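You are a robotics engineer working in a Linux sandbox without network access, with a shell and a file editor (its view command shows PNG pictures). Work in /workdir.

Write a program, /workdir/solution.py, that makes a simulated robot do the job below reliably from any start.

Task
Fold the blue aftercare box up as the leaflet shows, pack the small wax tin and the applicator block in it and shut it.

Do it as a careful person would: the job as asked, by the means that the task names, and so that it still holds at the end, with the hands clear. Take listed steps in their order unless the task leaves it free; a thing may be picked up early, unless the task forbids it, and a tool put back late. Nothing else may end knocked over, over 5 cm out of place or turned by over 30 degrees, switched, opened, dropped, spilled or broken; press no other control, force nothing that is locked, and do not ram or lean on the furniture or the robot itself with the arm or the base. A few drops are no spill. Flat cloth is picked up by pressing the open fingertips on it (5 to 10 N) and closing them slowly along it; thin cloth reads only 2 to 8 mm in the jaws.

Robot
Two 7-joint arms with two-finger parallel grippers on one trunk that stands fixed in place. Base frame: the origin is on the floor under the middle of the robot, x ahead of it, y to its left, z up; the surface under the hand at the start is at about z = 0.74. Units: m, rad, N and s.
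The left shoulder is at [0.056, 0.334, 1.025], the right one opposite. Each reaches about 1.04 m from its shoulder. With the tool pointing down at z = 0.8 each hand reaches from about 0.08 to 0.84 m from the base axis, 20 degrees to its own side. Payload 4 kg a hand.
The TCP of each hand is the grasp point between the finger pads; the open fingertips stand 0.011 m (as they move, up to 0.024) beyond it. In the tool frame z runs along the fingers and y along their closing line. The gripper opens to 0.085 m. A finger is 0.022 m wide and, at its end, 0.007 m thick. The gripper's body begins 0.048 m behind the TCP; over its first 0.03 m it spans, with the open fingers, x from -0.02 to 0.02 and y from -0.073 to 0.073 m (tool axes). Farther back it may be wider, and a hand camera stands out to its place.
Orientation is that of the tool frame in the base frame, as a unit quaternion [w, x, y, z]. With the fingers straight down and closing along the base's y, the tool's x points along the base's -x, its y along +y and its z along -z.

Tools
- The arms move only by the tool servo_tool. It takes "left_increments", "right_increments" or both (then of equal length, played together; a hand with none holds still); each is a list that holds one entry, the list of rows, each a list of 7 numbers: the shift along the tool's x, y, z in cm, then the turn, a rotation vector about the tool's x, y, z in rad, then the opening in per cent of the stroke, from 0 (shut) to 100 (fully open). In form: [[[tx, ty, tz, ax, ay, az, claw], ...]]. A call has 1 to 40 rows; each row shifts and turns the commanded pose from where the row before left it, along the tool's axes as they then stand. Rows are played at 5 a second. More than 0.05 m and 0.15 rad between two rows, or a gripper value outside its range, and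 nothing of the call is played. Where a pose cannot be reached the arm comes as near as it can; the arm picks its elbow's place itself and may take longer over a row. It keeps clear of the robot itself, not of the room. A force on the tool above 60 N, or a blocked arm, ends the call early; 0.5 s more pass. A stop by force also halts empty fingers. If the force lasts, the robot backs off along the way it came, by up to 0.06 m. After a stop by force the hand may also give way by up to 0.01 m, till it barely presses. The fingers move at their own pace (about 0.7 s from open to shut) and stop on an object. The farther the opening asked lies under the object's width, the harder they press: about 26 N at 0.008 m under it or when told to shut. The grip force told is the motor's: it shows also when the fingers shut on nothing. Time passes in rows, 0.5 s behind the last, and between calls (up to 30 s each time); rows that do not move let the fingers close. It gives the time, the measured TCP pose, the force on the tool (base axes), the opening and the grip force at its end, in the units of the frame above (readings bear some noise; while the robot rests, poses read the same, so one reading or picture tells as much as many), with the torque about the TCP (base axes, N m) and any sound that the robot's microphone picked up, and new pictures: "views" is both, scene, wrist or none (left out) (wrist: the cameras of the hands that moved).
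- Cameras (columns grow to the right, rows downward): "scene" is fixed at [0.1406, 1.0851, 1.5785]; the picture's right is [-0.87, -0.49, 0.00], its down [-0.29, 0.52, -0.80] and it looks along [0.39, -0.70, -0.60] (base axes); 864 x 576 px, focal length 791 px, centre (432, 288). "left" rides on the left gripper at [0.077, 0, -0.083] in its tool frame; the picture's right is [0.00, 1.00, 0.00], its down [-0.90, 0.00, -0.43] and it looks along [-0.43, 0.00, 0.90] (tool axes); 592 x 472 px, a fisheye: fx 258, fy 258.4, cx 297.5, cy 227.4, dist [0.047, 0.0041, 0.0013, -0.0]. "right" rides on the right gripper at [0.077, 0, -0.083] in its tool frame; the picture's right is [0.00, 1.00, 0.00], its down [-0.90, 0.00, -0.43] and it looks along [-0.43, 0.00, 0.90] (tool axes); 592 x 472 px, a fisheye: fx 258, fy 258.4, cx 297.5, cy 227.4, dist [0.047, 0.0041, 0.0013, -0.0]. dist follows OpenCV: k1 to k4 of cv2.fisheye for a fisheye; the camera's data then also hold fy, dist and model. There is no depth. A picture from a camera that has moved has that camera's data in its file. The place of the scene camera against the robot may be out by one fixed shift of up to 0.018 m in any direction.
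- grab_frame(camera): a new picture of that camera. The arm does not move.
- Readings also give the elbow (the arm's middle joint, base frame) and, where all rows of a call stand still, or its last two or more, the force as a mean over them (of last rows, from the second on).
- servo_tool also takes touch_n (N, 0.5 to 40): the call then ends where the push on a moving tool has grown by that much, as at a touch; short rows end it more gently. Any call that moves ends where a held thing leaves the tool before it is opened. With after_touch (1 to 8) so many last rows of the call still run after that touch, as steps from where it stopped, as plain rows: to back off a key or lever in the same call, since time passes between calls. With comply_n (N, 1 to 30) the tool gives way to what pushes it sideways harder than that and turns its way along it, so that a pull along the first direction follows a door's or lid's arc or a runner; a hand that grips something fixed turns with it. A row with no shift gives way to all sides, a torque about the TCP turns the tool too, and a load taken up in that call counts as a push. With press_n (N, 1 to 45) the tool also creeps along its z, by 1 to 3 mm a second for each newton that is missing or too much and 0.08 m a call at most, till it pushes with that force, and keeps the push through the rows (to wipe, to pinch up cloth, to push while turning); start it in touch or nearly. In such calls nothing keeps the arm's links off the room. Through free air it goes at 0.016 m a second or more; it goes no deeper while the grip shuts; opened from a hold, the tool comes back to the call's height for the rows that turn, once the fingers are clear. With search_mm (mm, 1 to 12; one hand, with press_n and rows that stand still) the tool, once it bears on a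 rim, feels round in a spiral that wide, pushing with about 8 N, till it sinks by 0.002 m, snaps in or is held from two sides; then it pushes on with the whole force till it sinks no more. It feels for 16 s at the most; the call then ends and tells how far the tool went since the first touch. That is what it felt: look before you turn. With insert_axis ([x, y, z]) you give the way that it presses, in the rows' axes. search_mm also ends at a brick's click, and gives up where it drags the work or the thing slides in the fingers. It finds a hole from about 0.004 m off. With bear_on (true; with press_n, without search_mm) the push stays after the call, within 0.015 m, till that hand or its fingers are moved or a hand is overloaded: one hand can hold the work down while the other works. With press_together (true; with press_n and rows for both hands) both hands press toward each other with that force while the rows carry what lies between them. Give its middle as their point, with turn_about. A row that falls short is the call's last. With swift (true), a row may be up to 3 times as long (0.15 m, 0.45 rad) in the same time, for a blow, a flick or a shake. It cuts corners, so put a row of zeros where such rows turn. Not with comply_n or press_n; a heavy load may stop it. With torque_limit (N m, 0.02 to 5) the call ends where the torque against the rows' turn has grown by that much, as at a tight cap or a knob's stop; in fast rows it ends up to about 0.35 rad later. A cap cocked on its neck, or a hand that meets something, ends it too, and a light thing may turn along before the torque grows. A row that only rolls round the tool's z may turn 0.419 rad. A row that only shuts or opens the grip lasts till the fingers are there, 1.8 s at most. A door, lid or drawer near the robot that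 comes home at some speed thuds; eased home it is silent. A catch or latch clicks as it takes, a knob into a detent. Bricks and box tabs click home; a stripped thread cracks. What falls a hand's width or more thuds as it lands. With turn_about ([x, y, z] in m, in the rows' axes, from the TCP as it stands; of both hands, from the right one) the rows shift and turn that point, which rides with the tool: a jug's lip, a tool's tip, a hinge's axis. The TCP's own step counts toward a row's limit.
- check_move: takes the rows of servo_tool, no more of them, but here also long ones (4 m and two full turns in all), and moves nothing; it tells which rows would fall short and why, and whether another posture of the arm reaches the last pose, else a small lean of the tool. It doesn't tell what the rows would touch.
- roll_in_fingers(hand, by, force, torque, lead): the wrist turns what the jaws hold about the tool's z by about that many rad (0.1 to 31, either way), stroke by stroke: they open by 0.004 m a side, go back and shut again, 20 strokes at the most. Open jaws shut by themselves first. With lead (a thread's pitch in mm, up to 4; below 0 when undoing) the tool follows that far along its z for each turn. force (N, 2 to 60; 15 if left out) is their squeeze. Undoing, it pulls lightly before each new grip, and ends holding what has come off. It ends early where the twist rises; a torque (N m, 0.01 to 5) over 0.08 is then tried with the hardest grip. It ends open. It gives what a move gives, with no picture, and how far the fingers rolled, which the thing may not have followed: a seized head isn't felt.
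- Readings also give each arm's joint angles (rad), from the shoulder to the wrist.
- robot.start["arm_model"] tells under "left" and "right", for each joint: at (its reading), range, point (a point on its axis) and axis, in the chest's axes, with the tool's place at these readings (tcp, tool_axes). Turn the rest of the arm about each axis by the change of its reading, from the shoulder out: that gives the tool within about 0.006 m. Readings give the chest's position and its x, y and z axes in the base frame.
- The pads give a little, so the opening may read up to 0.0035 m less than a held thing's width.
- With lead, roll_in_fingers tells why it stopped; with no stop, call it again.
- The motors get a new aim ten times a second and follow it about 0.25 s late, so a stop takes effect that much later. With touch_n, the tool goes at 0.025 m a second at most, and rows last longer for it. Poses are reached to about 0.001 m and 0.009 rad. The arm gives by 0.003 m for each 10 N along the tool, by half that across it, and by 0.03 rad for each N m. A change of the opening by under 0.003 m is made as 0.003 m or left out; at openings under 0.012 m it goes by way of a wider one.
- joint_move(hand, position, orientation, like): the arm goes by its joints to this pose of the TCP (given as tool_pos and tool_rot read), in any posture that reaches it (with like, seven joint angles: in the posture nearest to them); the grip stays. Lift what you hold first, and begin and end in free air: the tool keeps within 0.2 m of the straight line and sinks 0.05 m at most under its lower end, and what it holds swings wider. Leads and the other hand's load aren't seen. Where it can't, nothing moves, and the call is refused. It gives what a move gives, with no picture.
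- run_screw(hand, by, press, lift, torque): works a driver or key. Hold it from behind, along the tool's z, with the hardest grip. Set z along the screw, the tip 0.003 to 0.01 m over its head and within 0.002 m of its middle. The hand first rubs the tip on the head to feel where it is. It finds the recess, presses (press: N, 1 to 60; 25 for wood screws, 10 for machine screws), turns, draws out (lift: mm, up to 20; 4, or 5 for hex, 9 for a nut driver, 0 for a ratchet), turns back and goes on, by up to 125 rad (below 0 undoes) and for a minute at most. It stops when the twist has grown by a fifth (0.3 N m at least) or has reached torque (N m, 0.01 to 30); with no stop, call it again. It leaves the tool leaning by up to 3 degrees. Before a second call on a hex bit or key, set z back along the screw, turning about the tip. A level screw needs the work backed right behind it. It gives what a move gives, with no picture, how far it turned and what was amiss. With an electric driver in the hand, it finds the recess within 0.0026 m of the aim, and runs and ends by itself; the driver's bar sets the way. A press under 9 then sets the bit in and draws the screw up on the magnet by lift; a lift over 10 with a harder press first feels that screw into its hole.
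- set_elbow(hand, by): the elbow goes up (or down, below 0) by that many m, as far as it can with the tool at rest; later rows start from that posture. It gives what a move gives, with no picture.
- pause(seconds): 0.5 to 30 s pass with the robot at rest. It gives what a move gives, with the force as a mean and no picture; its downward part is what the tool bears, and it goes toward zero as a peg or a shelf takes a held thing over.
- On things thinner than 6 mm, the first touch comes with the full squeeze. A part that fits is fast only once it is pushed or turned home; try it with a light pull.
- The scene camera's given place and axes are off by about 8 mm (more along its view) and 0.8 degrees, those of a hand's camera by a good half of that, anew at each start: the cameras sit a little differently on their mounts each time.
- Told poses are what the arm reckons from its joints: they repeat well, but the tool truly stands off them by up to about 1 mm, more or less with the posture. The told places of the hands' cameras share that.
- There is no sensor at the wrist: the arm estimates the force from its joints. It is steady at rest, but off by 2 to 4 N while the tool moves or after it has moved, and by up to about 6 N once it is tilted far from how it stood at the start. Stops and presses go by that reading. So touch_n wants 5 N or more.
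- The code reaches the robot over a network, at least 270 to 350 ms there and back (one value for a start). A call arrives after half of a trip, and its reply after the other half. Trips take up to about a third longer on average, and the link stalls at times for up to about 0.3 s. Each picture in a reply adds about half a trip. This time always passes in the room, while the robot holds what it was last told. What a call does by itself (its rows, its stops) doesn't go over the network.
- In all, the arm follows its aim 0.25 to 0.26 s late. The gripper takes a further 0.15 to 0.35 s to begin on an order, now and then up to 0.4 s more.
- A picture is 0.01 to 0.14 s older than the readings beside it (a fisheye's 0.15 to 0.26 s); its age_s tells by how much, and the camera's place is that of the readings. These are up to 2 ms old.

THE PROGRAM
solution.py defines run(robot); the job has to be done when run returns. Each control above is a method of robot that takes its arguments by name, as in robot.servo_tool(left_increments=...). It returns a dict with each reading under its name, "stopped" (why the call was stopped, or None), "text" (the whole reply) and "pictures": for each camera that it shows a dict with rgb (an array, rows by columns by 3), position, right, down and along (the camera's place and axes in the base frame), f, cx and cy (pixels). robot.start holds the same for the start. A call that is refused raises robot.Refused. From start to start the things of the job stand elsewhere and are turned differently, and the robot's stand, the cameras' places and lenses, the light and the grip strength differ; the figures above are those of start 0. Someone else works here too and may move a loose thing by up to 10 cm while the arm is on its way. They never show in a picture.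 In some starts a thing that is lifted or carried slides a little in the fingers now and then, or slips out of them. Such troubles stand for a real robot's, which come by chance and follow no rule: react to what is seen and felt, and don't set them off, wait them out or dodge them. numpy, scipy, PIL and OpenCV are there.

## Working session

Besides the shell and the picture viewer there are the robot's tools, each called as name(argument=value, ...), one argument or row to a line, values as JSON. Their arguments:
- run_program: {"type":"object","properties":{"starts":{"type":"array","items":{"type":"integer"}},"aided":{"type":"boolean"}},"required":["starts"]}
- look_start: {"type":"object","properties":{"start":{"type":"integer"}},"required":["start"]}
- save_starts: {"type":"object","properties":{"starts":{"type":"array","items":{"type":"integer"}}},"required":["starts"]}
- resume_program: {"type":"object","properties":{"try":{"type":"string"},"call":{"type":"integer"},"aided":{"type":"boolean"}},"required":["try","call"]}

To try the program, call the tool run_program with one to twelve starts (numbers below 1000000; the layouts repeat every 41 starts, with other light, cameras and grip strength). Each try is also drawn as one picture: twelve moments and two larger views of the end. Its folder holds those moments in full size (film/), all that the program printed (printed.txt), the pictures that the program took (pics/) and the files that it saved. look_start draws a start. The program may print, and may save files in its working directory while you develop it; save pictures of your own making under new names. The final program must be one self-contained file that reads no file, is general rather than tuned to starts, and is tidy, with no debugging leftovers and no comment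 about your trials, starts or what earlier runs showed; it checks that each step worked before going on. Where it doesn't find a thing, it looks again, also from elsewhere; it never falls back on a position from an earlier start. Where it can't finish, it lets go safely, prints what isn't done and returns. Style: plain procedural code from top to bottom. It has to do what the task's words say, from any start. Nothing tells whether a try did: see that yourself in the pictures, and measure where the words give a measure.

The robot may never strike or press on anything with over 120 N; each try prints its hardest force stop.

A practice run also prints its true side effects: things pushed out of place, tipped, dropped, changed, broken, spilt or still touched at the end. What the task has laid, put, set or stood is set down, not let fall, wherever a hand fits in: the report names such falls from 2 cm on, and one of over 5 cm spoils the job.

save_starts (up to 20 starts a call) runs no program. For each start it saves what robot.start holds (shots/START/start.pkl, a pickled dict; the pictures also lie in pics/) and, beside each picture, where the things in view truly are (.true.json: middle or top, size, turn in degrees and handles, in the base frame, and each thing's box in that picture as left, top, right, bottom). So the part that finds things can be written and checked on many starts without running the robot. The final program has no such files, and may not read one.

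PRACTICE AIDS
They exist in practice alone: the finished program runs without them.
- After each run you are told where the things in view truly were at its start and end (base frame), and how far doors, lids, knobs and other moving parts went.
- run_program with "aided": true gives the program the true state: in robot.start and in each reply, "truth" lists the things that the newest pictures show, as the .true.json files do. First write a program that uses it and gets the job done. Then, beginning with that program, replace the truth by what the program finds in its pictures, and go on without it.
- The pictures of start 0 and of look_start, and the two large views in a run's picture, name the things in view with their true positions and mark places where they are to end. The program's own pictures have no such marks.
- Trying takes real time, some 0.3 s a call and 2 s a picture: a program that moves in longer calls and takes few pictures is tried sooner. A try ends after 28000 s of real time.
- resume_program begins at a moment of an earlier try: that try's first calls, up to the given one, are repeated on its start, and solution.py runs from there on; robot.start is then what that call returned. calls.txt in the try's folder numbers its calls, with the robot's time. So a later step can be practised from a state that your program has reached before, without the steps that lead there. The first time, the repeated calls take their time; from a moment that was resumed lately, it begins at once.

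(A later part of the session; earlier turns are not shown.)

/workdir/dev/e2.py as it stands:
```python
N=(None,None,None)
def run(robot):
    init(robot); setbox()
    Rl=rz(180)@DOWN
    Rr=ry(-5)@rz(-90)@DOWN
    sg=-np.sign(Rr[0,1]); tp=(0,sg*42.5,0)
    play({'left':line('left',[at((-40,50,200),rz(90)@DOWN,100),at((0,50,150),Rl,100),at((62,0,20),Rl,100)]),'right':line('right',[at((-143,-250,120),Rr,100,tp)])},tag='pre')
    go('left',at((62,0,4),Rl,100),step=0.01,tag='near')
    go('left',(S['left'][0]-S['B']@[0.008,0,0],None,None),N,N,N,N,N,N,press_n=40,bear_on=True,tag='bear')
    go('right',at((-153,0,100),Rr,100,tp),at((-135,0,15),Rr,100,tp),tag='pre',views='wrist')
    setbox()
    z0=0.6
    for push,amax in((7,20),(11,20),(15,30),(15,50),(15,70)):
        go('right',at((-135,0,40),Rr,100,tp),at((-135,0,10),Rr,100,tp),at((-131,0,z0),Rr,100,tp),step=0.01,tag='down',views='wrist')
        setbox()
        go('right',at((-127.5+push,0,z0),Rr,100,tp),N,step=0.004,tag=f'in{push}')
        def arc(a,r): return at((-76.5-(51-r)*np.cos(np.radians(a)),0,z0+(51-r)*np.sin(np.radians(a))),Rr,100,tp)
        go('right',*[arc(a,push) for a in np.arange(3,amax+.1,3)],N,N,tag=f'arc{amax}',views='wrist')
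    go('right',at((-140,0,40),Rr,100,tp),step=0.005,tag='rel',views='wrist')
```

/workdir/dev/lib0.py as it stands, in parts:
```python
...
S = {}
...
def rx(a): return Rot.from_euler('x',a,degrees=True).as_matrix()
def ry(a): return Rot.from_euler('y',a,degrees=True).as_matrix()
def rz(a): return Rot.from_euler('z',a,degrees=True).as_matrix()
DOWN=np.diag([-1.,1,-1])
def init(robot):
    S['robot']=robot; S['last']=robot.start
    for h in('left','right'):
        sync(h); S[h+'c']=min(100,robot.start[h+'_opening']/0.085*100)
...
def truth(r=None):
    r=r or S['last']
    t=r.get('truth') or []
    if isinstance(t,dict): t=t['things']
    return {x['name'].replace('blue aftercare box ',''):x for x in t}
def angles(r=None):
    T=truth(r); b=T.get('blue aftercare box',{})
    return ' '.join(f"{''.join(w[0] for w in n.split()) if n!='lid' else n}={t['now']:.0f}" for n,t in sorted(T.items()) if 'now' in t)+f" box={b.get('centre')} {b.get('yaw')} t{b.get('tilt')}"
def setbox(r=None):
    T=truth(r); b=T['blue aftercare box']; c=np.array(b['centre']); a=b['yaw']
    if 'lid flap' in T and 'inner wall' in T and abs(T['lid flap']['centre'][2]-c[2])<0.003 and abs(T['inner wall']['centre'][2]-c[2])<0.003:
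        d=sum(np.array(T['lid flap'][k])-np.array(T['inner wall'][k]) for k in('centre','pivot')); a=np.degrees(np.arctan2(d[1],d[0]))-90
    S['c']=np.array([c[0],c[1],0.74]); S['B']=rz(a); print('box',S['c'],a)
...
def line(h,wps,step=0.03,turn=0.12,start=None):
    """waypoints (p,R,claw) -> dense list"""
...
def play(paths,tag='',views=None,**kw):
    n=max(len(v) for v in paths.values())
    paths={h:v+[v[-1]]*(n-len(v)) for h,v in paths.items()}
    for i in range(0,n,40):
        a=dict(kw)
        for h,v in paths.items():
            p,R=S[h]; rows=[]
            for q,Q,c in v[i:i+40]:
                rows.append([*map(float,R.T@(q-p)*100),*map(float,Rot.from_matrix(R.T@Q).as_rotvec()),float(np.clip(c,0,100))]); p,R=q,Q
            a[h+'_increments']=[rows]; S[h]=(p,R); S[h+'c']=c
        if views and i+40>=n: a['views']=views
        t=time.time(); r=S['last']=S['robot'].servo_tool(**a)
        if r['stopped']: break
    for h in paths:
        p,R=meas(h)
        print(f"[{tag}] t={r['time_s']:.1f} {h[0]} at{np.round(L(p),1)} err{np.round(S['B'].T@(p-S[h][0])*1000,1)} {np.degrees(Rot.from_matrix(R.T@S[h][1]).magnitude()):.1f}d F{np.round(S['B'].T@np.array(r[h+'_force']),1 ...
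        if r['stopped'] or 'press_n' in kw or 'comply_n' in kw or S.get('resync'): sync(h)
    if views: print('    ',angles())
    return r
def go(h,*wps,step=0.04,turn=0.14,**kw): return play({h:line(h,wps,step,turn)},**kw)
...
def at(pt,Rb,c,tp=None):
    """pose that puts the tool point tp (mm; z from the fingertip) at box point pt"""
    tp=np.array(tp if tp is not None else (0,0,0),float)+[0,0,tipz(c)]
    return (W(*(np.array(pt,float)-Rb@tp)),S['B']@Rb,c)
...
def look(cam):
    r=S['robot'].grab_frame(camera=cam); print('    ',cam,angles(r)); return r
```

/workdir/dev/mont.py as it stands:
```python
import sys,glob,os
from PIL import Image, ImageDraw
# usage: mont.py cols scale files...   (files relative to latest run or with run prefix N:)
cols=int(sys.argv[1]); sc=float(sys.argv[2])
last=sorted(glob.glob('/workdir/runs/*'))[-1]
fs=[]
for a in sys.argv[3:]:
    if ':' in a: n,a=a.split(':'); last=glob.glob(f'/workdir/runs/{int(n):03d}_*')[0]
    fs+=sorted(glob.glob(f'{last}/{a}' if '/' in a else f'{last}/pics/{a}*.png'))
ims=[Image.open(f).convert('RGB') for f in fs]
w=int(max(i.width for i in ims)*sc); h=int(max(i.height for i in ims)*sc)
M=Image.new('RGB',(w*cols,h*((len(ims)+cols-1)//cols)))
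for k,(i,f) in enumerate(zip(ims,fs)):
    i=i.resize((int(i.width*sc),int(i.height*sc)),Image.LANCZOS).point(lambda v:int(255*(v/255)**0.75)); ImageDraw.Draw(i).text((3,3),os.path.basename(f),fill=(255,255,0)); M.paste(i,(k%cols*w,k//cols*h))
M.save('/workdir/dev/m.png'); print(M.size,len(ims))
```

```bash
cd /workdir; head -16 $(ls -d runs/* | tail -1)/printed.txt
```

```text
box [0.552 0.183 0.74 ] 3.0
[pre] t=7.5 l at[62.3  0.3 31.4] err[0.3 0.3 0.4] 0.4d F[-0.2  0.7  1.3] o=85.3   
[pre] t=7.5 r at[-101.8 -249.9  135.1] err[-0.2  0.1  0.4] 0.3d F[ 0.1 -0.3  0.6] o=85.3   
[near] t=8.8 l at[61.5  0.4 14.8] err[-0.5  0.4 -0.2] 0.3d F[-1.   1.   0.8] o=85.3 oF[ 0. -0.  1.]  
[bear] t=11.1 l at[58.1  1.  12.6] err[ 4.1  1.  -2.4] 0.6d F[-11.    5.3  40.8] o=85.6 oF[ 0. -0.  1.]  
[pre] t=13.9 r at[-110.6  -52.5  119.4] err[-17.  -52.5  89.7] 0.2d F[-0.6  0.5  1.6] o=85.3 oF[-11.   5.  40.]  
     bw=0 fw=0 iw=-0 lbe=0 lfe=0 ls=0 lid=-0 rbe=0 rfe=0 rlw=0 rs=0 wt=-0 box=[0.552, 0.183, 0.741] 3.0 t0
box [0.552 0.183 0.74 ] 3.0
[down] t=15.2 r at[-110.5  -52.4  119.4] err[-20.9 -52.4 104.1] 0.2d F[-0.6  0.5  1.7] o=85.3 oF[-11.   5.  40.]  
     bw=0 fw=0 iw=-0 lbe=0 lfe=0 ls=0 lid=-0 rbe=0 rfe=0 rlw=0 rs=0 wt=-0 box=[0.552, 0.183, 0.741] 3.0 t0
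box [0.552 0.183 0.74 ] 3.0
[in7] t=17.2 r at[-102.6  -52.9  119.2] err[-23.5 -52.9 103.9] 0.2d F[-0.3 -0.2  1.1] o=85.3 oF[-10.   5.  40.]  
[arc20] t=19.7 r at[-102.8  -52.8  119.4] err[-25.8 -52.8  90.5] 0.2d F[-0.3 -0.1  1.1] o=85.3 oF[-10.   5.  40.]  
     bw=0 fw=0 iw=-0 lbe=0 lfe=0 ls=0 lid=-0 rbe=0 rfe=0 rlw=0 rs=0 wt=-0 box=[0.552, 0.183, 0.741] 3.0 t0
[down] t=20.9 r at[-102.8  -52.8  119.4] err[-13.2 -52.8 104.1] 0.2d F[-0.3 -0.2  1.1] o=85.3 oF[-10.   5.  40.]  
     bw=0 fw=0 iw=-0 lbe=0 lfe=0 ls=0 lid=-0 rbe=0 rfe=0 rlw=0 rs=0 wt=-0 box=[0.552, 0.183, 0.741] 3.0 t0
```

```bash
cd /workdir; python3 dev/mont.py 2 1.5 'film/05*' '01[0-2]_right'
```

```text
(1920, 708) 2
```

View /workdir/dev/m.png

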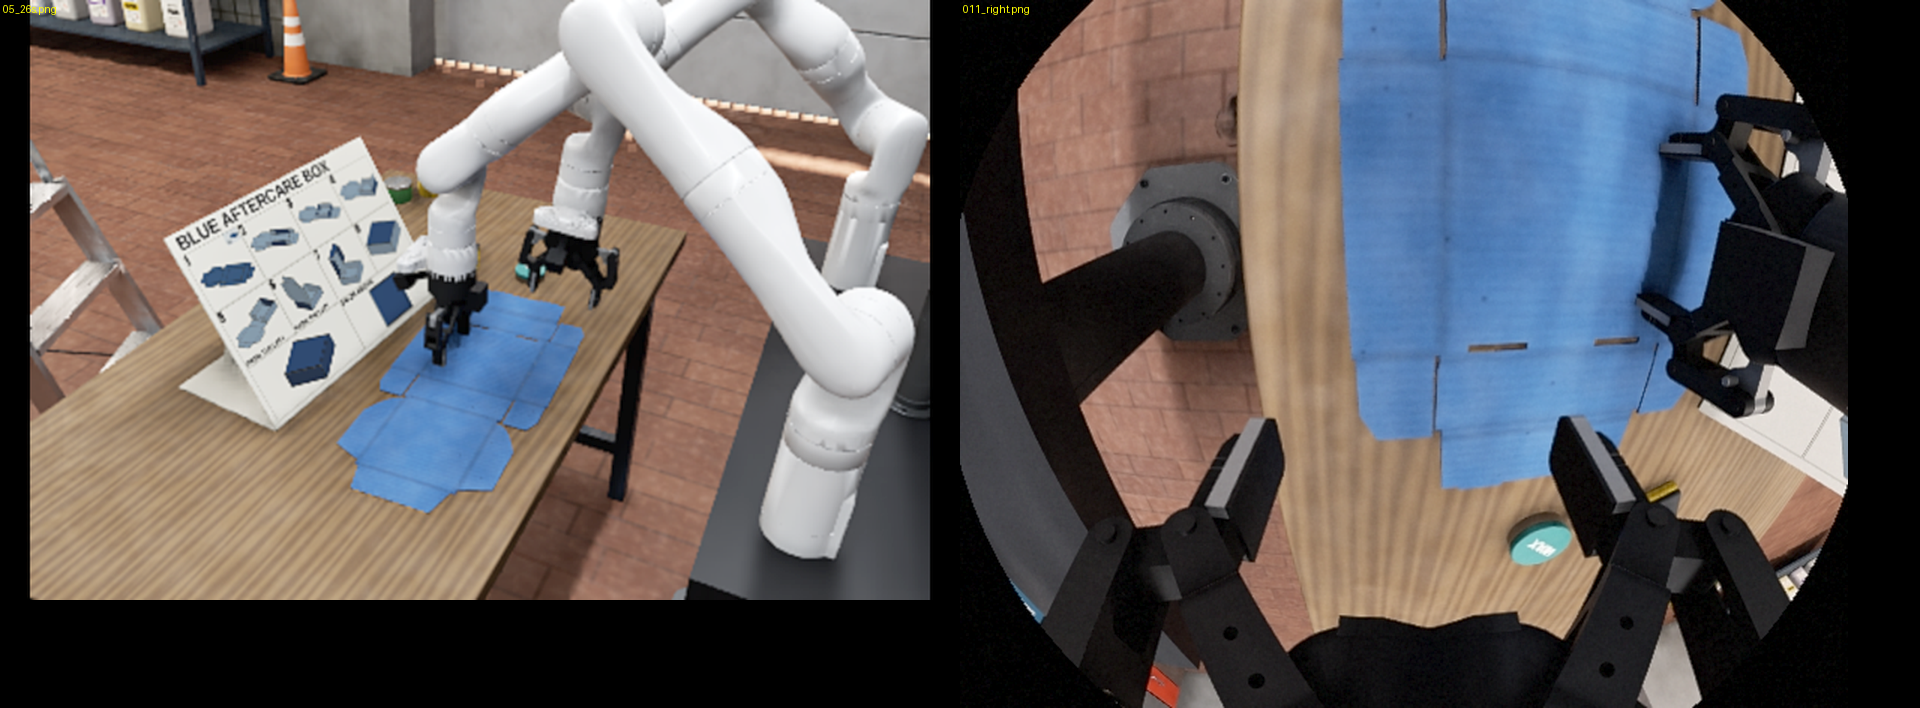

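```bash
cd /workdir; python3 - <<'E'
s=open('dev/lib0.py').read()
s=s.replace("""        if r['stopped']: break
""","""        extra=[l for l in r['text'].split('\\n') if not l.startswith(('time_s','left_','right_','chest','left joints','right joints','stopped in'))]
        if extra: print('   !!',' | '.join(extra)[:400])
        short=any('short' in l or 'as near' in l for l in extra)
        if r['stopped'] or short: break
""")
s=s.replace("if r['stopped'] or 'press_n'","if short or r['stopped'] or 'press_n'")
open('dev/lib0.py','w').write(s)
s=open('dev/e2.py').read()
s=s.replace("Rl=rz(180)@DOWN","Rl=DOWN").replace("Rr=ry(-5)@rz(-90)@DOWN","Rr=rx(20)@ry(-5)@rz(-90)@DOWN").replace("tp=(0,sg*42.5,0)","tp=(-11,sg*42.5,0)").replace("at((-40,50,200),rz(90)@DOWN,100),at((0,50,150),Rl,100),","")
s=s.replace("(-153,0,100)","(-153,-25,100)").replace("(-135,0,","(-135,-25,").replace("(-131,0,","(-131,-25,").replace("push,0,z0","push,-25,z0").replace("(a)),0,z0","(a)),-25,z0")
open('dev/e2.py','w').write(s)
E
cat dev/lib0.py dev/e2.py > solution.py
```

```text
(no output)
```

run_program(
  starts=[7],
  aided=true,
)

```text
start 7: the program ran to its end; ended at 58 s after 20 calls; force stops 0; side effects: care box is still touched; picture: runs/013_start7/film.png
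truly, at the start (base frame, m): blue aftercare box middle [0.552, 0.183, 0.741], turned 3.0 degrees; small wax tin middle [0.586, -0.079, 0.749], turned 139.0 degrees; blue aftercare box inside top [0.552, 0.185, 0.743], turned 3.0 degrees; applicator block middle [0.718, -0.081, 0.749], turned 113.0 degrees; blue aftercare box left side middle [0.45, 0.177, 0.741], turned to -0.0 degrees (shut 90.0, open 0.0); blue aftercare box left back ear middle [0.444, 0.284, 0.741], turned to 0.0 degrees (shut 90.0, open 0.0); blue aftercare box left front ear middle [0.456, 0.07, 0.741], turned to -0.0 degrees (shut 90.0, open 0.0); blue aftercare box back wall middle [0.546, 0.29, 0.741], turned to -0.0 degrees (shut 90.0, open 0.0); blue aftercare box front wall middle [0.558, 0.076, 0.741], turned to -0.0 degrees (shut 90.0, open 0.0); blue aftercare box wall top middle [0.56, 0.047, 0.741], turned to -0.0 degrees (shut 90.0, open 0.0); blue aftercare box left lid wing middle [0.448, 0.39, 0.741], turned to 0.0 degrees (shut 90.0, open 0.0); blue aftercare box inner wall middle [0.562, 0.019, 0.741], turned to 0.0 degrees (shut 90.0, open 0.0); blue aftercare box right side middle [0.654, 0.189, 0.741], turned to -0.0 degrees (shut 90.0, open 0.0); blue aftercare box lid middle [0.54, 0.392, 0.741], turned to 0.0 degrees (shut 90.0, open 0.0); blue aftercare box right back ear middle [0.647, 0.296, 0.741], turned to 0.0 degrees (shut 90.0, open 0.0); blue aftercare box right front ear middle [0.66, 0.082, 0.741], turned to -0.0 degrees (shut 90.0, open 0.0)
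truly, at the end (base frame, m): blue aftercare box middle [0.558, 0.183, 0.741], turned 3.0 degrees; small wax tin middle [0.586, -0.079, 0.749], turned 139.0 degrees; blue aftercare box inside top [0.558, 0.185, 0.743], turned 3.0 degrees; applicator block middle [0.718, -0.081, 0.749], turned 113.0 degrees; blue aftercare box left side middle [0.46, 0.178, 0.756], turned to 34.8 degrees (shut 90.0, open 0.0); blue aftercare box right side middle [0.66, 0.189, 0.742], turned to 0.0 degrees (shut 90.0, open 0.0); blue aftercare box right back ear middle [0.654, 0.295, 0.742], turned to 0.1 degrees (shut 90.0, open 0.0); blue aftercare box left front ear middle [0.466, 0.071, 0.756], turned to 0.0 degrees (shut 90.0, open 0.0); blue aftercare box left back ear middle [0.455, 0.284, 0.756], turned to 0.1 degrees (shut 90.0, open 0.0); blue aftercare box right front ear middle [0.665, 0.081, 0.742], turned to 0.0 degrees (shut 90.0, open 0.0); blue aftercare box back wall middle [0.552, 0.29, 0.742], turned to 0.0 degrees (shut 90.0, open 0.0); blue aftercare box front wall middle [0.564, 0.076, 0.742], turned to 0.1 degrees (shut 90.0, open 0.0); blue aftercare box wall top middle [0.565, 0.047, 0.742], turned to -0.0 degrees (shut 90.0, open 0.0); blue aftercare box inner wall middle [0.567, 0.019, 0.742], turned to -0.0 degrees (shut 90.0, open 0.0); blue aftercare box right lid wing middle [0.638, 0.4, 0.742], turned to 0.0 degrees (shut 90.0, open 0.0); blue aftercare box lid middle [0.547, 0.392, 0.742], turned to -0.0 degrees (shut 90.0, open 0.0)
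truly, parts that move: blue aftercare box left side turns from 90 (shut) to 0 (open) degrees: -0 at the start, -0 to 70.6 on the way, 34.8 at the end; blue aftercare box left back ear turns from 90 (shut) to 0 (open) degrees: 0 at the start, 0 to 0.1 on the way, 0.1 at the end; blue aftercare box left front ear turns from 90 (shut) to 0 (open) degrees: -0 at the start, -0 to -0 on the way, 0 at the end; blue aftercare box back wall turns from 90 (shut) to 0 (open) degrees: -0 at the start, -0 to -0 on the way, 0 at the end; blue aftercare box front wall turns from 90 (shut) to 0 (open) degrees: -0 at the start, -0 to 0.1 on the way, 0.1 at the end; blue aftercare box wall top turns from 90 (shut) to 0 (open) degrees: -0 at the start, -0 to -0 on the way, -0 at the end; blue aftercare box left lid wing turns from 90 (shut) to 0 (open) degrees: 0 at the start, 0 to 0 on the way, 0 at the end; blue aftercare box inner wall turns from 90 (shut) to 0 (open) degrees: 0 at the start, 0 to 0 on the way, -0 at the end
 box=[0.552, 0.183, 0.741] 3.0 t0
[down] t=20.3 r at[-89.9 -19.   17.8] err[-0.3  0.7 -0.3] 0.1d F[-0.4  1.2  3.5] o=85.3 oF[-7.  4. 41.]  
     bw=0 fw=0 iw=-0 lbe=0 lfe=0 ls=0 lid=-0 rbe=0 rfe=0 rlw=0 rs=0 wt=-0 box=[0.552, 0.183, 0.741] 3.0 t0
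box [0.552 0.183 0.74 ] 3.0
[in11] t=22.4 r at[-84.6 -19.1  16.6] err[-9.5  0.6 -1.5] 1.5d F[-13.4  -2.4   3.8] o=85.6 oF[-6.  4. 40.]  
[arc20] t=24.8 r at[-82.5 -19.2  25.9] err[-9.4  0.5 -4.6] 1.3d F[-11.5  -2.8  -1. ] o=85.6 oF[-5.  4. 39.]  
     bw=0 fw=0 iw=-0 lbe=0 lfe=0 ls=10 lid=-0 rbe=0 rfe=0 rlw=0 rs=0 wt=-0 box=[0.553, 0.183, 0.741] 3.0 t0
[down] t=27.6 r at[-88.9 -19.3  17.9] err[ 0.7  0.4 -0.2] 0.1d F[-1.2  1.   1.3] o=85.3 oF[-5.  4. 39.]  
     bw=0 fw=0 iw=-0 lbe=0 lfe=0 ls=0 lid=-0 rbe=0 rfe=0 rlw=0 rs=0 wt=-0 box=[0.554, 0.183, 0.741] 3.0 t0
box [0.554 0.183 0.74 ] 3.0
[in15] t=30.0 r at[-83.7 -17.9  16.4] err[-12.5   1.7  -1.7] 1.9d F[-14.8  -4.2   5.4] o=85.6 oF[-1.  2. 37.]  
[arc30] t=33.2 r at[-80.  -18.5  30.9] err[-13.7   1.1  -5.2] 1.8d F[-15.4  -3.    1.5] o=85.6 oF[ 0.  3. 38.]  
     bw=0 fw=0 iw=-0 lbe=0 lfe=0 ls=17 rbe=0 rfe=0 rlw=0 rs=0 wt=-0 box=[0.556, 0.183, 0.741] 3.0 t0
[down] t=36.0 r at[-89.2 -19.6  17.6] err[ 0.4  0.1 -0.5] 0.1d F[-0.3 -0.3  1.5] o=85.3 oF[-0.  3. 39.]  
     bw=0 fw=0 iw=-0 lbe=0 lfe=0 ls=4 rbe=0 rfe=0 rlw=0 rs=0 wt=-0 box=[0.556, 0.183, 0.741] 3.0 t0
box [0.556 0.183 0.74 ] 3.0
[in15] t=38.5 r at[-84.2 -17.9  16. ] err[-13.    1.8  -2.1] 1.9d F[-17.8  -4.6   6.6] o=85.6 oF[ 1.  2. 38.]  
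[arc50] t=42.9 r at[-72.3 -17.9  45.7] err[-13.1   1.7   0.8] 2.1d F[-18.8  -3.5  10.5] o=85.6 oF[ 1.  2. 39.]  
     bw=0 fw=0 iw=-0 lbe=0 lfe=0 ls=40 rbe=0 rfe=0 rlw=0 rs=0 wt=-0 box=[0.557, 0.183, 0.741] 3.0 t0
[down] t=45.7 r at[-89.1 -19.   17.8] err[ 0.5  0.7 -0.3] 0.1d F[-2.1 -0.2  1.8] o=85.3 oF[ 0.  2. 40.]  
     bw=0 fw=0 iw=-0 lbe=0 lfe=0 ls=16 rbe=0 rfe=0 rlw=0 rs=0 wt=-0 box=[0.557, 0.183, 0.741] 3.0 t0
box [0.557 0.183 0.74 ] 3.0
[in15] t=47.9 r at[-82.1 -18.   16.6] err[-10.9   1.6  -1.5] 1.7d F[-14.   -2.    4.6] o=85.6 oF[ 1.  2. 39.]  
[arc70] t=53.8 r at[-51.2 -18.2  51.5] err[-3.2  1.4 -0.2] 0.6d F[-5.6 -0.7  3.5] o=85.3 oF[ 1.  2. 39.]  
     bw=0 fw=0 iw=-0 lbe=0 lfe=0 ls=71 rbe=0 rfe=0 rlw=0 rs=0 wt=-0 box=[0.558, 0.183, 0.741] 3.0 t0
[rel] t=57.2 r at[-91.2  -1.6  55.5] err[ 7.4 -7.  -2. ] 1.5d F[  4.  -10.2  -0.8] o=85.3 oF[-1.  9. 41.]  
     bw=0 fw=0 iw=-0 lbe=0 lfe=0 ls=35 lid=-0 rbe=0 rfe=0 rlw=0 rs=0 wt=-0 box=[0.558, 0.183, 0.741] 3.0 t0
```

```bash
cd /workdir; head -16 $(ls -d runs/* | tail -1)/printed.txt
```

```text
box [0.552 0.183 0.74 ] 3.0
[pre] t=3.5 l at[62.5  0.7 31.2] err[0.5 0.7 0.2] 0.3d F[-1.1  1.1  1.4] o=85.3   
[pre] t=3.5 r at[-101.8 -244.5  136.9] err[-0.2  0.2 -0.6] 0.2d F[-1.9  0.6  2.2] o=85.3   
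[near] t=4.9 l at[62.   0.1 15.1] err[-0.   0.1  0.1] 0.3d F[-2.2  0.4  1.9] o=85.3 oF[-2.  1.  2.]  
[bear] t=7.2 l at[58.1 -0.  12.5] err[ 4.1 -0.  -2.5] 0.8d F[-9.4  5.4 41.3] o=85.6 oF[-2.  1.  2.]  
[pre] t=10.5 r at[-94.2 -19.2  32.5] err[-0.6  0.5 -0. ] 0.2d F[ 0.9 -0.1  0.9] o=85.3 oF[-9.  5. 41.]  
     bw=0 fw=0 iw=-0 lbe=0 lfe=-0 ls=0 lid=-0 rbe=0 rfe=0 rlw=0 rs=0 wt=-0 box=[0.551, 0.183, 0.741] 3.0 t0
box [0.551 0.183 0.74 ] 3.0
[down] t=13.2 r at[-90.1 -19.6  17.7] err[-0.5  0.1 -0.4] 0.2d F[-1.1  0.5  2.3] o=85.3 oF[-9.  5. 41.]  
     bw=0 fw=0 iw=-0 lbe=0 lfe=-0 ls=0 lid=-0 rbe=0 rfe=0 rlw=0 rs=0 wt=-0 box=[0.551, 0.183, 0.741] 3.0 t0
box [0.551 0.183 0.74 ] 3.0
[in7] t=15.1 r at[-84.4 -19.   17.1] err[-5.3  0.7 -1. ] 0.9d F[-8.  -1.3  3.5] o=85.3 oF[-8.  5. 41.]  
[arc20] t=17.5 r at[-82.9 -19.2  27.9] err[-6.   0.5 -3.8] 0.7d F[-6.1 -0.1 -0.1] o=85.3 oF[-7.  4. 40.]  
     bw=0 fw=0 iw=-0 lbe=0 lfe=-0 ls=11 lid=-0 rbe=0 rfe=0 rlw=0 rs=0 wt=-0 box=[0.552, 0.183, 0.741] 3.0 t0
[down] t=20.3 r at[-89.9 -19.   17.8] err[-0.3  0.7 -0.3] 0.1d F[-0.4  1.2  3.5] o=85.3 oF[-7.  4. 41.]  
     bw=0 fw=0 iw=-0 lbe=0 lfe=0 ls=0 lid=-0 rbe=0 rfe=0 rlw=0 rs=0 wt=-0 box=[0.552, 0.183, 0.741] 3.0 t0
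```

```bash
cd /workdir; cat > dev/e3.py <<'E'
N=(None,None,None)
def cs(a): return np.cos(np.radians(a)),np.sin(np.radians(a))
def run(robot):
    init(robot); setbox()
    Rl=rx(-12)@rz(270)@DOWN
    Rr=rx(12)@ry(-5)@rz(-270)@DOWN
    sg=-np.sign(Rr[0,1]); tp=(11,sg*42.5,0)
    play({'left':line('left',[at((-40,100,200),rz(90)@DOWN,100),at((-40,100,200),rz(180)@DOWN,100),at((-20,80,150),Rl,100),at((0,50,6),Rl,100,(11,0,0))]),
          'right':line('right',[at((-40,-250,200),rz(-90)@DOWN,100),at((-40,-250,200),rz(-180)@DOWN,100),at((-143,-150,120),Rr,100,tp)])},tag='pre')
    go('left',N,N,N,N,N,N,N,press_n=35,bear_on=True,insert_axis=list(Rl.T@[0,0,-1.]),tag='bear')
    y=-45
    go('right',at((-140,y,60),Rr,100,tp),at((-135,y,15),Rr,100,tp),tag='pre',views='wrist')
    setbox()
    z0=0.6; push=8
    go('right',at((-131,y,z0),Rr,100,tp),N,at((-127.5+push,y,z0),Rr,100,tp),N,step=0.005,tag='in')
    def arc(a,r): return at((-76.5-(51-r)*cs(a)[0],y,z0+(51-r)*cs(a)[1]),Rr,100,tp)
    go('right',*[arc(a,push) for a in np.arange(4,81,4)],N,N,tag='arc',views='wrist')
    go('right',at((-140,y,60),Rr,100,tp),step=0.01,tag='rel',views='wrist')
    Rc=rx(12)@rz(-270)@DOWN; tp=(11,-sg*7,0)
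    def arc(a,r): return at((-76.5-r*cs(a)[0]-1.5*cs(a)[1],y,1.5+r*cs(a)[1]-1.5*cs(a)[0]),Rc,0,tp)
    go('right',at((-135,y,70),Rc,0,tp),N,N,N,tag='close')
    for amax in(110,140,160,175):
        go('right',at((-135,y,30),Rc,0,tp),arc(70,35),*[arc(a,35) for a in np.linspace(80,amax,8)],N,N,step=0.01,tag=f'bend{amax}',views='wrist')
        go('right',*[arc(a,35) for a in np.linspace(amax,70,8)],at((-135,y,30),Rc,0,tp),step=0.015,tag='rel',views='wrist')
    robot.pause(seconds=20); look('right')
E
cat dev/lib0.py dev/e3.py > solution.py
```

```text
(no output)
```

run_program(
  starts=[7],
  aided=true,
)

```text
start 7: the program ran to its end; ended at 81 s after 18 calls; force stops 0; side effects: care box is still touched; picture: runs/014_start7/film.png
truly, at the start (base frame, m): blue aftercare box middle [0.552, 0.183, 0.741], turned 3.0 degrees; small wax tin middle [0.586, -0.079, 0.749], turned 139.0 degrees; blue aftercare box inside top [0.552, 0.185, 0.743], turned 3.0 degrees; applicator block middle [0.718, -0.081, 0.749], turned 113.0 degrees; blue aftercare box left side middle [0.45, 0.177, 0.741], turned to -0.0 degrees (shut 90.0, open 0.0); blue aftercare box left back ear middle [0.444, 0.284, 0.741], turned to 0.0 degrees (shut 90.0, open 0.0); blue aftercare box left front ear middle [0.456, 0.07, 0.741], turned to -0.0 degrees (shut 90.0, open 0.0); blue aftercare box back wall middle [0.546, 0.29, 0.741], turned to -0.0 degrees (shut 90.0, open 0.0); blue aftercare box front wall middle [0.558, 0.076, 0.741], turned to -0.0 degrees (shut 90.0, open 0.0); blue aftercare box wall top middle [0.56, 0.047, 0.741], turned to -0.0 degrees (shut 90.0, open 0.0); blue aftercare box left lid wing middle [0.448, 0.39, 0.741], turned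 to 0.0 degrees (shut 90.0, open 0.0); blue aftercare box inner wall middle [0.562, 0.019, 0.741], turned to 0.0 degrees (shut 90.0, open 0.0); blue aftercare box right side middle [0.654, 0.189, 0.741], turned to -0.0 degrees (shut 90.0, open 0.0); blue aftercare box lid middle [0.54, 0.392, 0.741], turned to 0.0 degrees (shut 90.0, open 0.0); blue aftercare box right back ear middle [0.647, 0.296, 0.741], turned to 0.0 degrees (shut 90.0, open 0.0); blue aftercare box right front ear middle [0.66, 0.082, 0.741], turned to -0.0 degrees (shut 90.0, open 0.0)
truly, at the end (base frame, m): blue aftercare box middle [0.556, 0.183, 0.741], turned 3.0 degrees; small wax tin middle [0.586, -0.079, 0.749], turned 139.0 degrees; blue aftercare box inside top [0.556, 0.185, 0.743], turned 3.0 degrees; blue aftercare box back wall middle [0.55, 0.29, 0.742], turned to 0.0 degrees (shut 90.0, open 0.0); blue aftercare box left side middle [0.454, 0.177, 0.742], turned to 0.0 degrees (shut 90.0, open 0.0); blue aftercare box left front ear middle [0.46, 0.07, 0.742], turned to 0.0 degrees (shut 90.0, open 0.0); blue aftercare box right side middle [0.658, 0.188, 0.742], turned to 0.0 degrees (shut 90.0, open 0.0); blue aftercare box right back ear middle [0.652, 0.295, 0.742], turned to 0.0 degrees (shut 90.0, open 0.0); blue aftercare box left back ear middle [0.448, 0.284, 0.742], turned to 0.0 degrees (shut 90.0, open 0.0); blue aftercare box front wall middle [0.562, 0.076, 0.742], turned to 0.0 degrees (shut 90.0, open 0.0); blue aftercare box lid middle [0.545, 0.392, 0.742], turned to -0.0 degrees (shut 90.0, open 0.0); blue aftercare box wall top middle [0.563, 0.047, 0.742], turned to -0.0 degrees (shut 90.0, open 0.0); blue aftercare box right front ear middle [0.664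, 0.081, 0.742], turned to 0.0 degrees (shut 90.0, open 0.0); blue aftercare box right lid wing middle [0.636, 0.4, 0.742], turned to -0.0 degrees (shut 90.0, open 0.0); blue aftercare box left lid wing middle [0.453, 0.39, 0.742], turned to -0.0 degrees (shut 90.0, open 0.0); blue aftercare box inner wall middle [0.565, 0.018, 0.742], turned to -0.0 degrees (shut 90.0, open 0.0)
truly, parts that move: blue aftercare box left side turns from 90 (shut) to 0 (open) degrees: -0 at the start, -0 to -0 on the way, 0 at the end; blue aftercare box left back ear turns from 90 (shut) to 0 (open) degrees: 0 at the start, 0 to 0 on the way, 0 at the end; blue aftercare box left front ear turns from 90 (shut) to 0 (open) degrees: -0 at the start, -0 to -0 on the way, 0 at the end; blue aftercare box back wall turns from 90 (shut) to 0 (open) degrees: -0 at the start, -0 to -0 on the way, 0 at the end; blue aftercare box front wall turns from 90 (shut) to 0 (open) degrees: -0 at the start, -0 to -0 on the way, 0 at the end; blue aftercare box wall top turns from 90 (shut) to 0 (open) degrees: -0 at the start, -0 to -0 on the way, -0 at the end; blue aftercare box left lid wing turns from 90 (shut) to 0 (open) degrees: 0 at the start, 0 to 0 on the way, -0 at the end; blue aftercare box inner wall turns from 90 (shut) to 0 (open) degrees: 0 at the start, 0 to 0 on the way, -0 at the end
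0
box [0.552 0.183 0.74 ] 3.0
[in] t=18.1 r at[-83.6 -37.3  16.7] err[-5.4  0.  -0.5] 0.7d F[-6.4 -1.8  2.2] o=85.3 oF[-8.  1. 36.]  
[arc] t=23.4 r at[-43.1 -38.   59.4] err[-0.6 -0.7 -0.2] 0.4d F[-1.2 -0.5  0.6] o=85.3 oF[-5.  1. 35.]  
     bw=0 fw=0 iw=-0 lbe=0 lfe=0 ls=0 lid=-0 rbe=0 rfe=0 rlw=-0 rs=0 wt=-0 box=[0.554, 0.183, 0.741] 4.0 t0
[rel] t=26.4 r at[-99.3 -38.   76.4] err[-0.7 -0.7 -0.2] 0.4d F[-0.8 -1.5  0.2] o=85.3 oF[-5.  0. 36.]  
     bw=0 fw=0 iw=-0 lbe=0 lfe=0 ls=0 lid=-0 rbe=0 rfe=0 rlw=-0 rs=0 wt=-0 box=[0.554, 0.183, 0.741] 4.0 t0
[close] t=28.3 r at[-142.4  -39.    95.2] err[-0.4  0.2 -0.6] 0.3d F[-0.2  0.2  0.1] o=0.0 oF[-5.  0. 35.]  
[bend110] t=33.0 r at[-73.3 -39.2  60.5] err[-0.3  0.  -0.2] 0.3d F[-0.6  0.6  0.8] o=0.0 oF[-4.  0. 35.]  
     bw=0 fw=0 iw=-0 lbe=0 lfe=0 ls=0 lid=-0 rbe=0 rfe=0 rlw=-0 rs=0 wt=-0 box=[0.555, 0.183, 0.741] 3.0 t0
[rel] t=36.4 r at[-142.1  -39.2   57. ] err[-0.1  0.   1.2] 0.4d F[0.  0.8 1.2] o=0.0 oF[-4.  0. 35.]  
     bw=0 fw=0 lbe=0 lfe=0 llw=0 ls=0 lid=-0 rbe=0 rfe=0 rlw=-0 rs=0 wt=-0 box=[0.555, 0.183, 0.741] 3.0 t0
[bend140] t=40.6 r at[-58.7 -39.1  51.3] err[-1.1  0.2  0.4] 0.3d F[-0.9  0.2  0.4] o=0.0 oF[-5.  0. 35.]  
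     bw=0 fw=0 iw=-0 lbe=0 lfe=0 ls=0 lid=-0 rbe=0 rfe=0 rlw=-0 rs=0 wt=-0 box=[0.555, 0.183, 0.741] 3.0 t0
[rel] t=44.0 r at[-142.4  -39.4   56.7] err[-0.4 -0.2  0.9] 0.4d F[-1.  -0.4  1.3] o=0.0 oF[-4.  0. 35.]  
     bw=0 fw=0 lbe=0 lfe=0 llw=0 ls=0 lid=-0 rbe=0 rfe=0 rlw=-0 rs=0 wt=-0 box=[0.555, 0.183, 0.741] 3.0 t0
[bend160] t=48.3 r at[-51.9 -38.8  42.1] err[-0.8  0.4  1.5] 0.3d F[0.  0.8 0.4] o=0.0 oF[-4.  0. 35.]  
     bw=0 fw=0 iw=-0 lbe=0 lfe=0 ls=0 lid=-0 rbe=0 rfe=0 rlw=-0 rs=0 wt=-0 box=[0.555, 0.183, 0.741] 3.0 t0
[rel] t=51.6 r at[-143.3  -39.6   56.8] err[-1.3 -0.3  1. ] 0.4d F[-0.4  0.3  1.3] o=0.0 oF[-4.  0. 35.]  
     bw=0 fw=0 lbe=0 lfe=0 llw=0 ls=0 lid=-0 rbe=0 rfe=0 rlw=-0 rs=0 wt=-0 box=[0.555, 0.183, 0.741] 3.0 t0
[bend175] t=55.9 r at[-49.5 -38.7  32.8] err[-0.7  0.6  1. ] 0.3d F[-1.1 -0.6  0.9] o=0.0 oF[-4.  0. 35.]  
     bw=0 fw=0 iw=-0 lbe=0 lfe=0 ls=0 lid=-0 rbe=0 rfe=0 rlw=-0 rs=0 wt=-0 box=[0.555, 0.183, 0.741] 3.0 t0
[rel] t=59.5 r at[-143.1  -38.3   57.9] err[-1.1  1.   2.1] 0.3d F[0.  0.5 0.6] o=0.0 oF[-4. -0. 35.]  
     bw=0 fw=0 lbe=0 lfe=0 llw=-0 ls=0 lid=-0 rbe=0 rfe=0 rlw=-0 rs=0 wt=-0 box=[0.555, 0.183, 0.741] 3.0 t0
     right bw=0 fw=0 lbe=0 lfe=0 llw=-0 ls=0 lid=-0 rbe=0 rfe=0 rlw=-0 rs=0 wt=-0 box=[0.556, 0.183, 0.741] 3.0 t0
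```

```bash
cd /workdir; head -14 $(ls -d runs/* | tail -1)/printed.txt
```

```text
box [0.552 0.183 0.74 ] 3.0
[pre] t=11.1 l at[-0.4 41.4 19.5] err[-0.4 -0.1  0.5] 0.1d F[-0.4 -0.1  2.2] o=85.3   
[pre] t=11.1 r at[-101.8 -142.1  136.3] err[-0.2  0.2 -0.3] 0.3d F[ 0.8 -0.2  1.6] o=85.3   
[bear] t=13.3 l at[ 0.7 41.1 14.5] err[ 0.7 -0.4 -4.5] 0.2d F[-9.7  0.2 36.4] o=85.6 oF[ 0. -0.  1.]  
[pre] t=15.4 r at[-94.4 -37.2  31.6] err[-0.8  0.1 -0. ] 0.3d F[-0.7  1.   0.9] o=85.3 oF[-9.  0. 36.]  
     bw=0 fw=0 iw=-0 lbe=0 lfe=0 ls=0 lid=-0 rbe=0 rfe=0 rlw=-0 rs=0 wt=-0 box=[0.552, 0.183, 0.741] 3.0 t0
box [0.552 0.183 0.74 ] 3.0
[in] t=18.1 r at[-83.6 -37.3  16.7] err[-5.4  0.  -0.5] 0.7d F[-6.4 -1.8  2.2] o=85.3 oF[-8.  1. 36.]  
[arc] t=23.4 r at[-43.1 -38.   59.4] err[-0.6 -0.7 -0.2] 0.4d F[-1.2 -0.5  0.6] o=85.3 oF[-5.  1. 35.]  
     bw=0 fw=0 iw=-0 lbe=0 lfe=0 ls=0 lid=-0 rbe=0 rfe=0 rlw=-0 rs=0 wt=-0 box=[0.554, 0.183, 0.741] 4.0 t0
[rel] t=26.4 r at[-99.3 -38.   76.4] err[-0.7 -0.7 -0.2] 0.4d F[-0.8 -1.5  0.2] o=85.3 oF[-5.  0. 36.]  
     bw=0 fw=0 iw=-0 lbe=0 lfe=0 ls=0 lid=-0 rbe=0 rfe=0 rlw=-0 rs=0 wt=-0 box=[0.554, 0.183, 0.741] 4.0 t0
[close] t=28.3 r at[-142.4  -39.    95.2] err[-0.4  0.2 -0.6] 0.3d F[-0.2  0.2  0.1] o=0.0 oF[-5.  0. 35.]  
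[bend110] t=33.0 r at[-73.3 -39.2  60.5] err[-0.3  0.  -0.2] 0.3d F[-0.6  0.6  0.8] o=0.0 oF[-4.  0. 35.]  
```

```bash
cd /workdir; python3 - <<'E'
s=open('dev/e3.py').read()
s=s.replace("push=8","push=15").replace("""    go('right',*[arc(a,push) for a in np.arange(4,81,4)],N,N,tag='arc',views='wrist')
""","""    go('right',*[arc(a,push) for a in np.arange(4,41,4)],N,tag='arc',views='wrist')
    go('right',*[arc(a,push-(a-40)/6) for a in np.arange(44,81,4)],N,N,tag='arc',views='wrist')
    if truth()['left side']['now']<20: return
""")
open('dev/e3.py','w').write(s)
s=open('dev/lib0.py').read()
s=s.replace("if 'now' in t)","if 'now' in t and abs(t['now'])>0.6)")
open('dev/lib0.py','w').write(s)
E
cat dev/lib0.py dev/e3.py > solution.py
```

```text
(no output)
```

run_program(
  starts=[7],
  aided=true,
)

```text
start 7: the program ran to its end; ended at 25 s after 7 calls; force stops 0; side effects: care box is still touched; picture: runs/015_start7/film.png
truly, at the start (base frame, m): blue aftercare box middle [0.552, 0.183, 0.741], turned 3.0 degrees; small wax tin middle [0.586, -0.079, 0.749], turned 139.0 degrees; blue aftercare box inside top [0.552, 0.185, 0.743], turned 3.0 degrees; applicator block middle [0.718, -0.081, 0.749], turned 113.0 degrees; blue aftercare box left side middle [0.45, 0.177, 0.741], turned to -0.0 degrees (shut 90.0, open 0.0); blue aftercare box left back ear middle [0.444, 0.284, 0.741], turned to 0.0 degrees (shut 90.0, open 0.0); blue aftercare box left front ear middle [0.456, 0.07, 0.741], turned to -0.0 degrees (shut 90.0, open 0.0); blue aftercare box back wall middle [0.546, 0.29, 0.741], turned to -0.0 degrees (shut 90.0, open 0.0); blue aftercare box front wall middle [0.558, 0.076, 0.741], turned to -0.0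 degrees (shut 90.0, open 0.0); blue aftercare box wall top middle [0.56, 0.047, 0.741], turned to -0.0 degrees (shut 90.0, open 0.0); blue aftercare box left lid wing middle [0.448, 0.39, 0.741], turned to 0.0 degrees (shut 90.0, open 0.0); blue aftercare box inner wall middle [0.562, 0.019, 0.741], turned to 0.0 degrees (shut 90.0, open 0.0); blue aftercare box right side middle [0.654, 0.189, 0.741], turned to -0.0 degrees (shut 90.0, open 0.0); blue aftercare box lid middle [0.54, 0.392, 0.741], turned to 0.0 degrees (shut 90.0, open 0.0); blue aftercare box right back ear middle [0.647, 0.296, 0.741], turned to 0.0 degrees (shut 90.0, open 0.0); blue aftercare box right front ear middle [0.66, 0.082, 0.741], turned to -0.0 degrees (shut 90.0, open 0.0)
truly, at the end (base frame, m): blue aftercare box middle [0.559, 0.184, 0.741], turned 5.0 degrees; small wax tin middle [0.586, -0.079, 0.749], turned 139.0 degrees; blue aftercare box inside top [0.559, 0.186, 0.743], turned 5.0 degrees; blue aftercare box back wall middle [0.551, 0.291, 0.742], turned to 0.1 degrees (shut 90.0, open 0.0); blue aftercare box left side middle [0.458, 0.176, 0.742], turned to 0.1 degrees (shut 90.0, open 0.0); blue aftercare box left front ear middle [0.466, 0.069, 0.742], turned to 0.0 degrees (shut 90.0, open 0.0); blue aftercare box front wall middle [0.568, 0.078, 0.742], turned to 0.0 degrees (shut 90.0, open 0.0); blue aftercare box right side middle [0.661, 0.193, 0.742], turned to 0.0 degrees (shut 90.0, open 0.0); blue aftercare box left back ear middle [0.449, 0.283, 0.742], turned to 0.1 degrees (shut 90.0, open 0.0); blue aftercare box right back ear middle [0.653, 0.299, 0.742], turned to 0.0 degrees (shut 90.0, open 0.0); blue aftercare box wall top middle [0.57, 0.049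, 0.742], turned to -0.0 degrees (shut 90.0, open 0.0); blue aftercare box inner wall middle [0.572, 0.02, 0.742], turned to -0.0 degrees (shut 90.0, open 0.0); blue aftercare box lid middle [0.543, 0.393, 0.742], turned to -0.1 degrees (shut 90.0, open 0.0); blue aftercare box right front ear middle [0.67, 0.085, 0.742], turned to 0.0 degrees (shut 90.0, open 0.0); blue aftercare box left lid wing middle [0.451, 0.389, 0.742], turned to 0.0 degrees (shut 90.0, open 0.0); blue aftercare box right lid wing middle [0.634, 0.404, 0.742], turned to -0.0 degrees (shut 90.0, open 0.0)
truly, parts that move: blue aftercare box left side turns from 90 (shut) to 0 (open) degrees: -0 at the start, -0 to 0.1 on the way, 0.1 at the end; blue aftercare box left back ear turns from 90 (shut) to 0 (open) degrees: 0 at the start, 0 to 0.1 on the way, 0.1 at the end; blue aftercare box left front ear turns from 90 (shut) to 0 (open) degrees: -0 at the start, -0 to -0 on the way, 0 at the end; blue aftercare box back wall turns from 90 (shut) to 0 (open) degrees: -0 at the start, -0 to 0.1 on the way, 0.1 at the end; blue aftercare box front wall turns from 90 (shut) to 0 (open) degrees: -0 at the start, -0 to -0 on the way, 0 at the end; blue aftercare box wall top turns from 90 (shut) to 0 (open) degrees: -0 at the start, -0 to -0 on the way, -0 at the end; blue aftercare box left lid wing turns from 90 (shut) to 0 (open) degrees: 0 at the start, 0 to 0 on the way, 0 at the end; blue aftercare box inner wall turns from 90 (shut) to 0 (open) degrees: 0 at the start, 0 to 0 on the way, -0 at the end
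box [0.552 0.183 0.74 ] 3.0
[pre] t=10.9 l at[ 0.4 41.2 19.2] err[ 0.4 -0.3  0.2] 0.2d F[-0.3  0.5  1.7] o=85.3   
[pre] t=10.9 r at[-102.1 -142.5  136.9] err[-0.5 -0.2  0.3] 0.3d F[ 1.  -0.3  1.6] o=85.3   
[bear] t=13.2 l at[ 0.7 41.1 14.6] err[ 0.7 -0.4 -4.4] 0.3d F[-9.6 -0.2 34.9] o=85.6 oF[ 0. -0.  1.]  
[pre] t=15.3 r at[-93.5 -37.8  31.4] err[ 0.1 -0.5 -0.2] 0.3d F[-1.1  1.6  1. ] o=85.3 oF[-9. -0. 34.]  
      box=[0.552, 0.183, 0.741] 3.0 t0
box [0.552 0.183 0.74 ] 3.0
[in] t=18.1 r at[-79.1 -37.8  16.2] err[-8.  -0.5 -1. ] 0.9d F[-10.3  -2.6   1.9] o=85.6 oF[-4.  2. 34.]  
[arc] t=21.2 r at[-63.9 -37.7  40.8] err[-1.2 -0.4  0.4] 0.3d F[-1.7 -0.6  0.3] o=85.3 oF[-3.  1. 35.]  
      box=[0.559, 0.185, 0.741] 5.0 t0
[arc] t=24.6 r at[-43.3 -37.8  59.2] err[-0.8 -0.5 -0. ] 0.3d F[-1.2 -0.6  0.5] o=85.3 oF[-3.  1. 35.]  
      box=[0.559, 0.185, 0.741] 5.0 t0
```

```bash
cd /workdir; cat >> dev/lib0.py <<'E'
N=(None,None,None)
def cs(a): return np.cos(np.radians(a)),np.sin(np.radians(a))
def bear(h,f,lat=(0,0)):
    """press straight down with f, and sideways (box axes) with lat"""
    ax=lambda:list(S[h][1].T@[0,0,-1.])
    p0=S[h][0].copy(); R0=S[h][1]
    r=go(h,*[N]*7,press_n=f,bear_on=True,insert_axis=ax(),tag='bear')
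    F=-np.array(r[h+'_force']); d=(S['B']@[*lat,0]-F)/1.1/1000; d[2]=0
    return go(h,(S[h][0]+d,None,None),N,N,step=0.004,press_n=f,bear_on=True,insert_axis=ax(),tag='bear2')
E
cat > dev/e3.py <<'E'
def run(robot):
    init(robot); setbox()
    Rl=rx(-25)@rz(270)@DOWN
    Rr=rx(15)@ry(-5)@rz(-270)@DOWN
    sg=-np.sign(Rr[0,1]); tp=(11,sg*42.5,0)
    play({'left':line('left',[at((-40,100,200),rz(90)@DOWN,0),at((-40,100,200),rz(180)@DOWN,0),at((-20,80,150),Rl,0),at((50,0,6),Rl,0,(11,0,0))]),
          'right':line('right',[at((-40,-250,200),rz(-90)@DOWN,100),at((-40,-250,200),rz(-180)@DOWN,100),at((-143,-150,120),Rr,100,tp)])},tag='pre')
    bear('left',35,(-6,0))
    y=-5
    go('right',at((-140,y,60),Rr,100,tp),at((-135,y,15),Rr,100,tp),tag='pre',views='wrist')
    setbox()
    z0=0.6; push=12
    go('right',at((-131,y,z0),Rr,100,tp),N,at((-127.5+push,y,z0),Rr,100,tp),N,step=0.005,tag='in')
    def arc(a,r): return at((-76.5-(51-r)*cs(a)[0],y,z0+(51-r)*cs(a)[1]),Rr,100,tp)
    go('right',*[arc(a,push) for a in np.arange(4,41,4)],N,tag='arc',views='wrist')
    go('right',*[arc(a,push-(a-40)/8) for a in np.arange(44,81,4)],N,N,tag='arc',views='wrist')
    if truth()['left side']['now']<20: return
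    go('right',at((-140,y,60),Rr,100,tp),step=0.01,tag='rel',views='wrist')
    Rc=rx(20)@ry(-15)@rz(-270)@DOWN; tp=(11,-sg*7,0); y=-35
    def arc(a,r): return at((-76.5-r*cs(a)[0]-1.5*cs(a)[1],y,1.5+r*cs(a)[1]-1.5*cs(a)[0]),Rc,0,tp)
    go('right',at((-135,y,70),Rc,0,tp),N,N,N,tag='close')
    for amax in(110,140,160,175):
        go('right',at((-135,y,30),Rc,0,tp),arc(70,35),*[arc(a,35) for a in np.linspace(80,amax,8)],N,N,step=0.01,tag=f'bend{amax}',views='wrist')
        go('right',*[arc(a,35) for a in np.linspace(amax,70,8)],at((-135,y,30),Rc,0,tp),step=0.015,tag='rel',views='wrist')
    robot.pause(seconds=20); look('right')
E
cat dev/lib0.py dev/e3.py > solution.py
```

```text
(no output)
```

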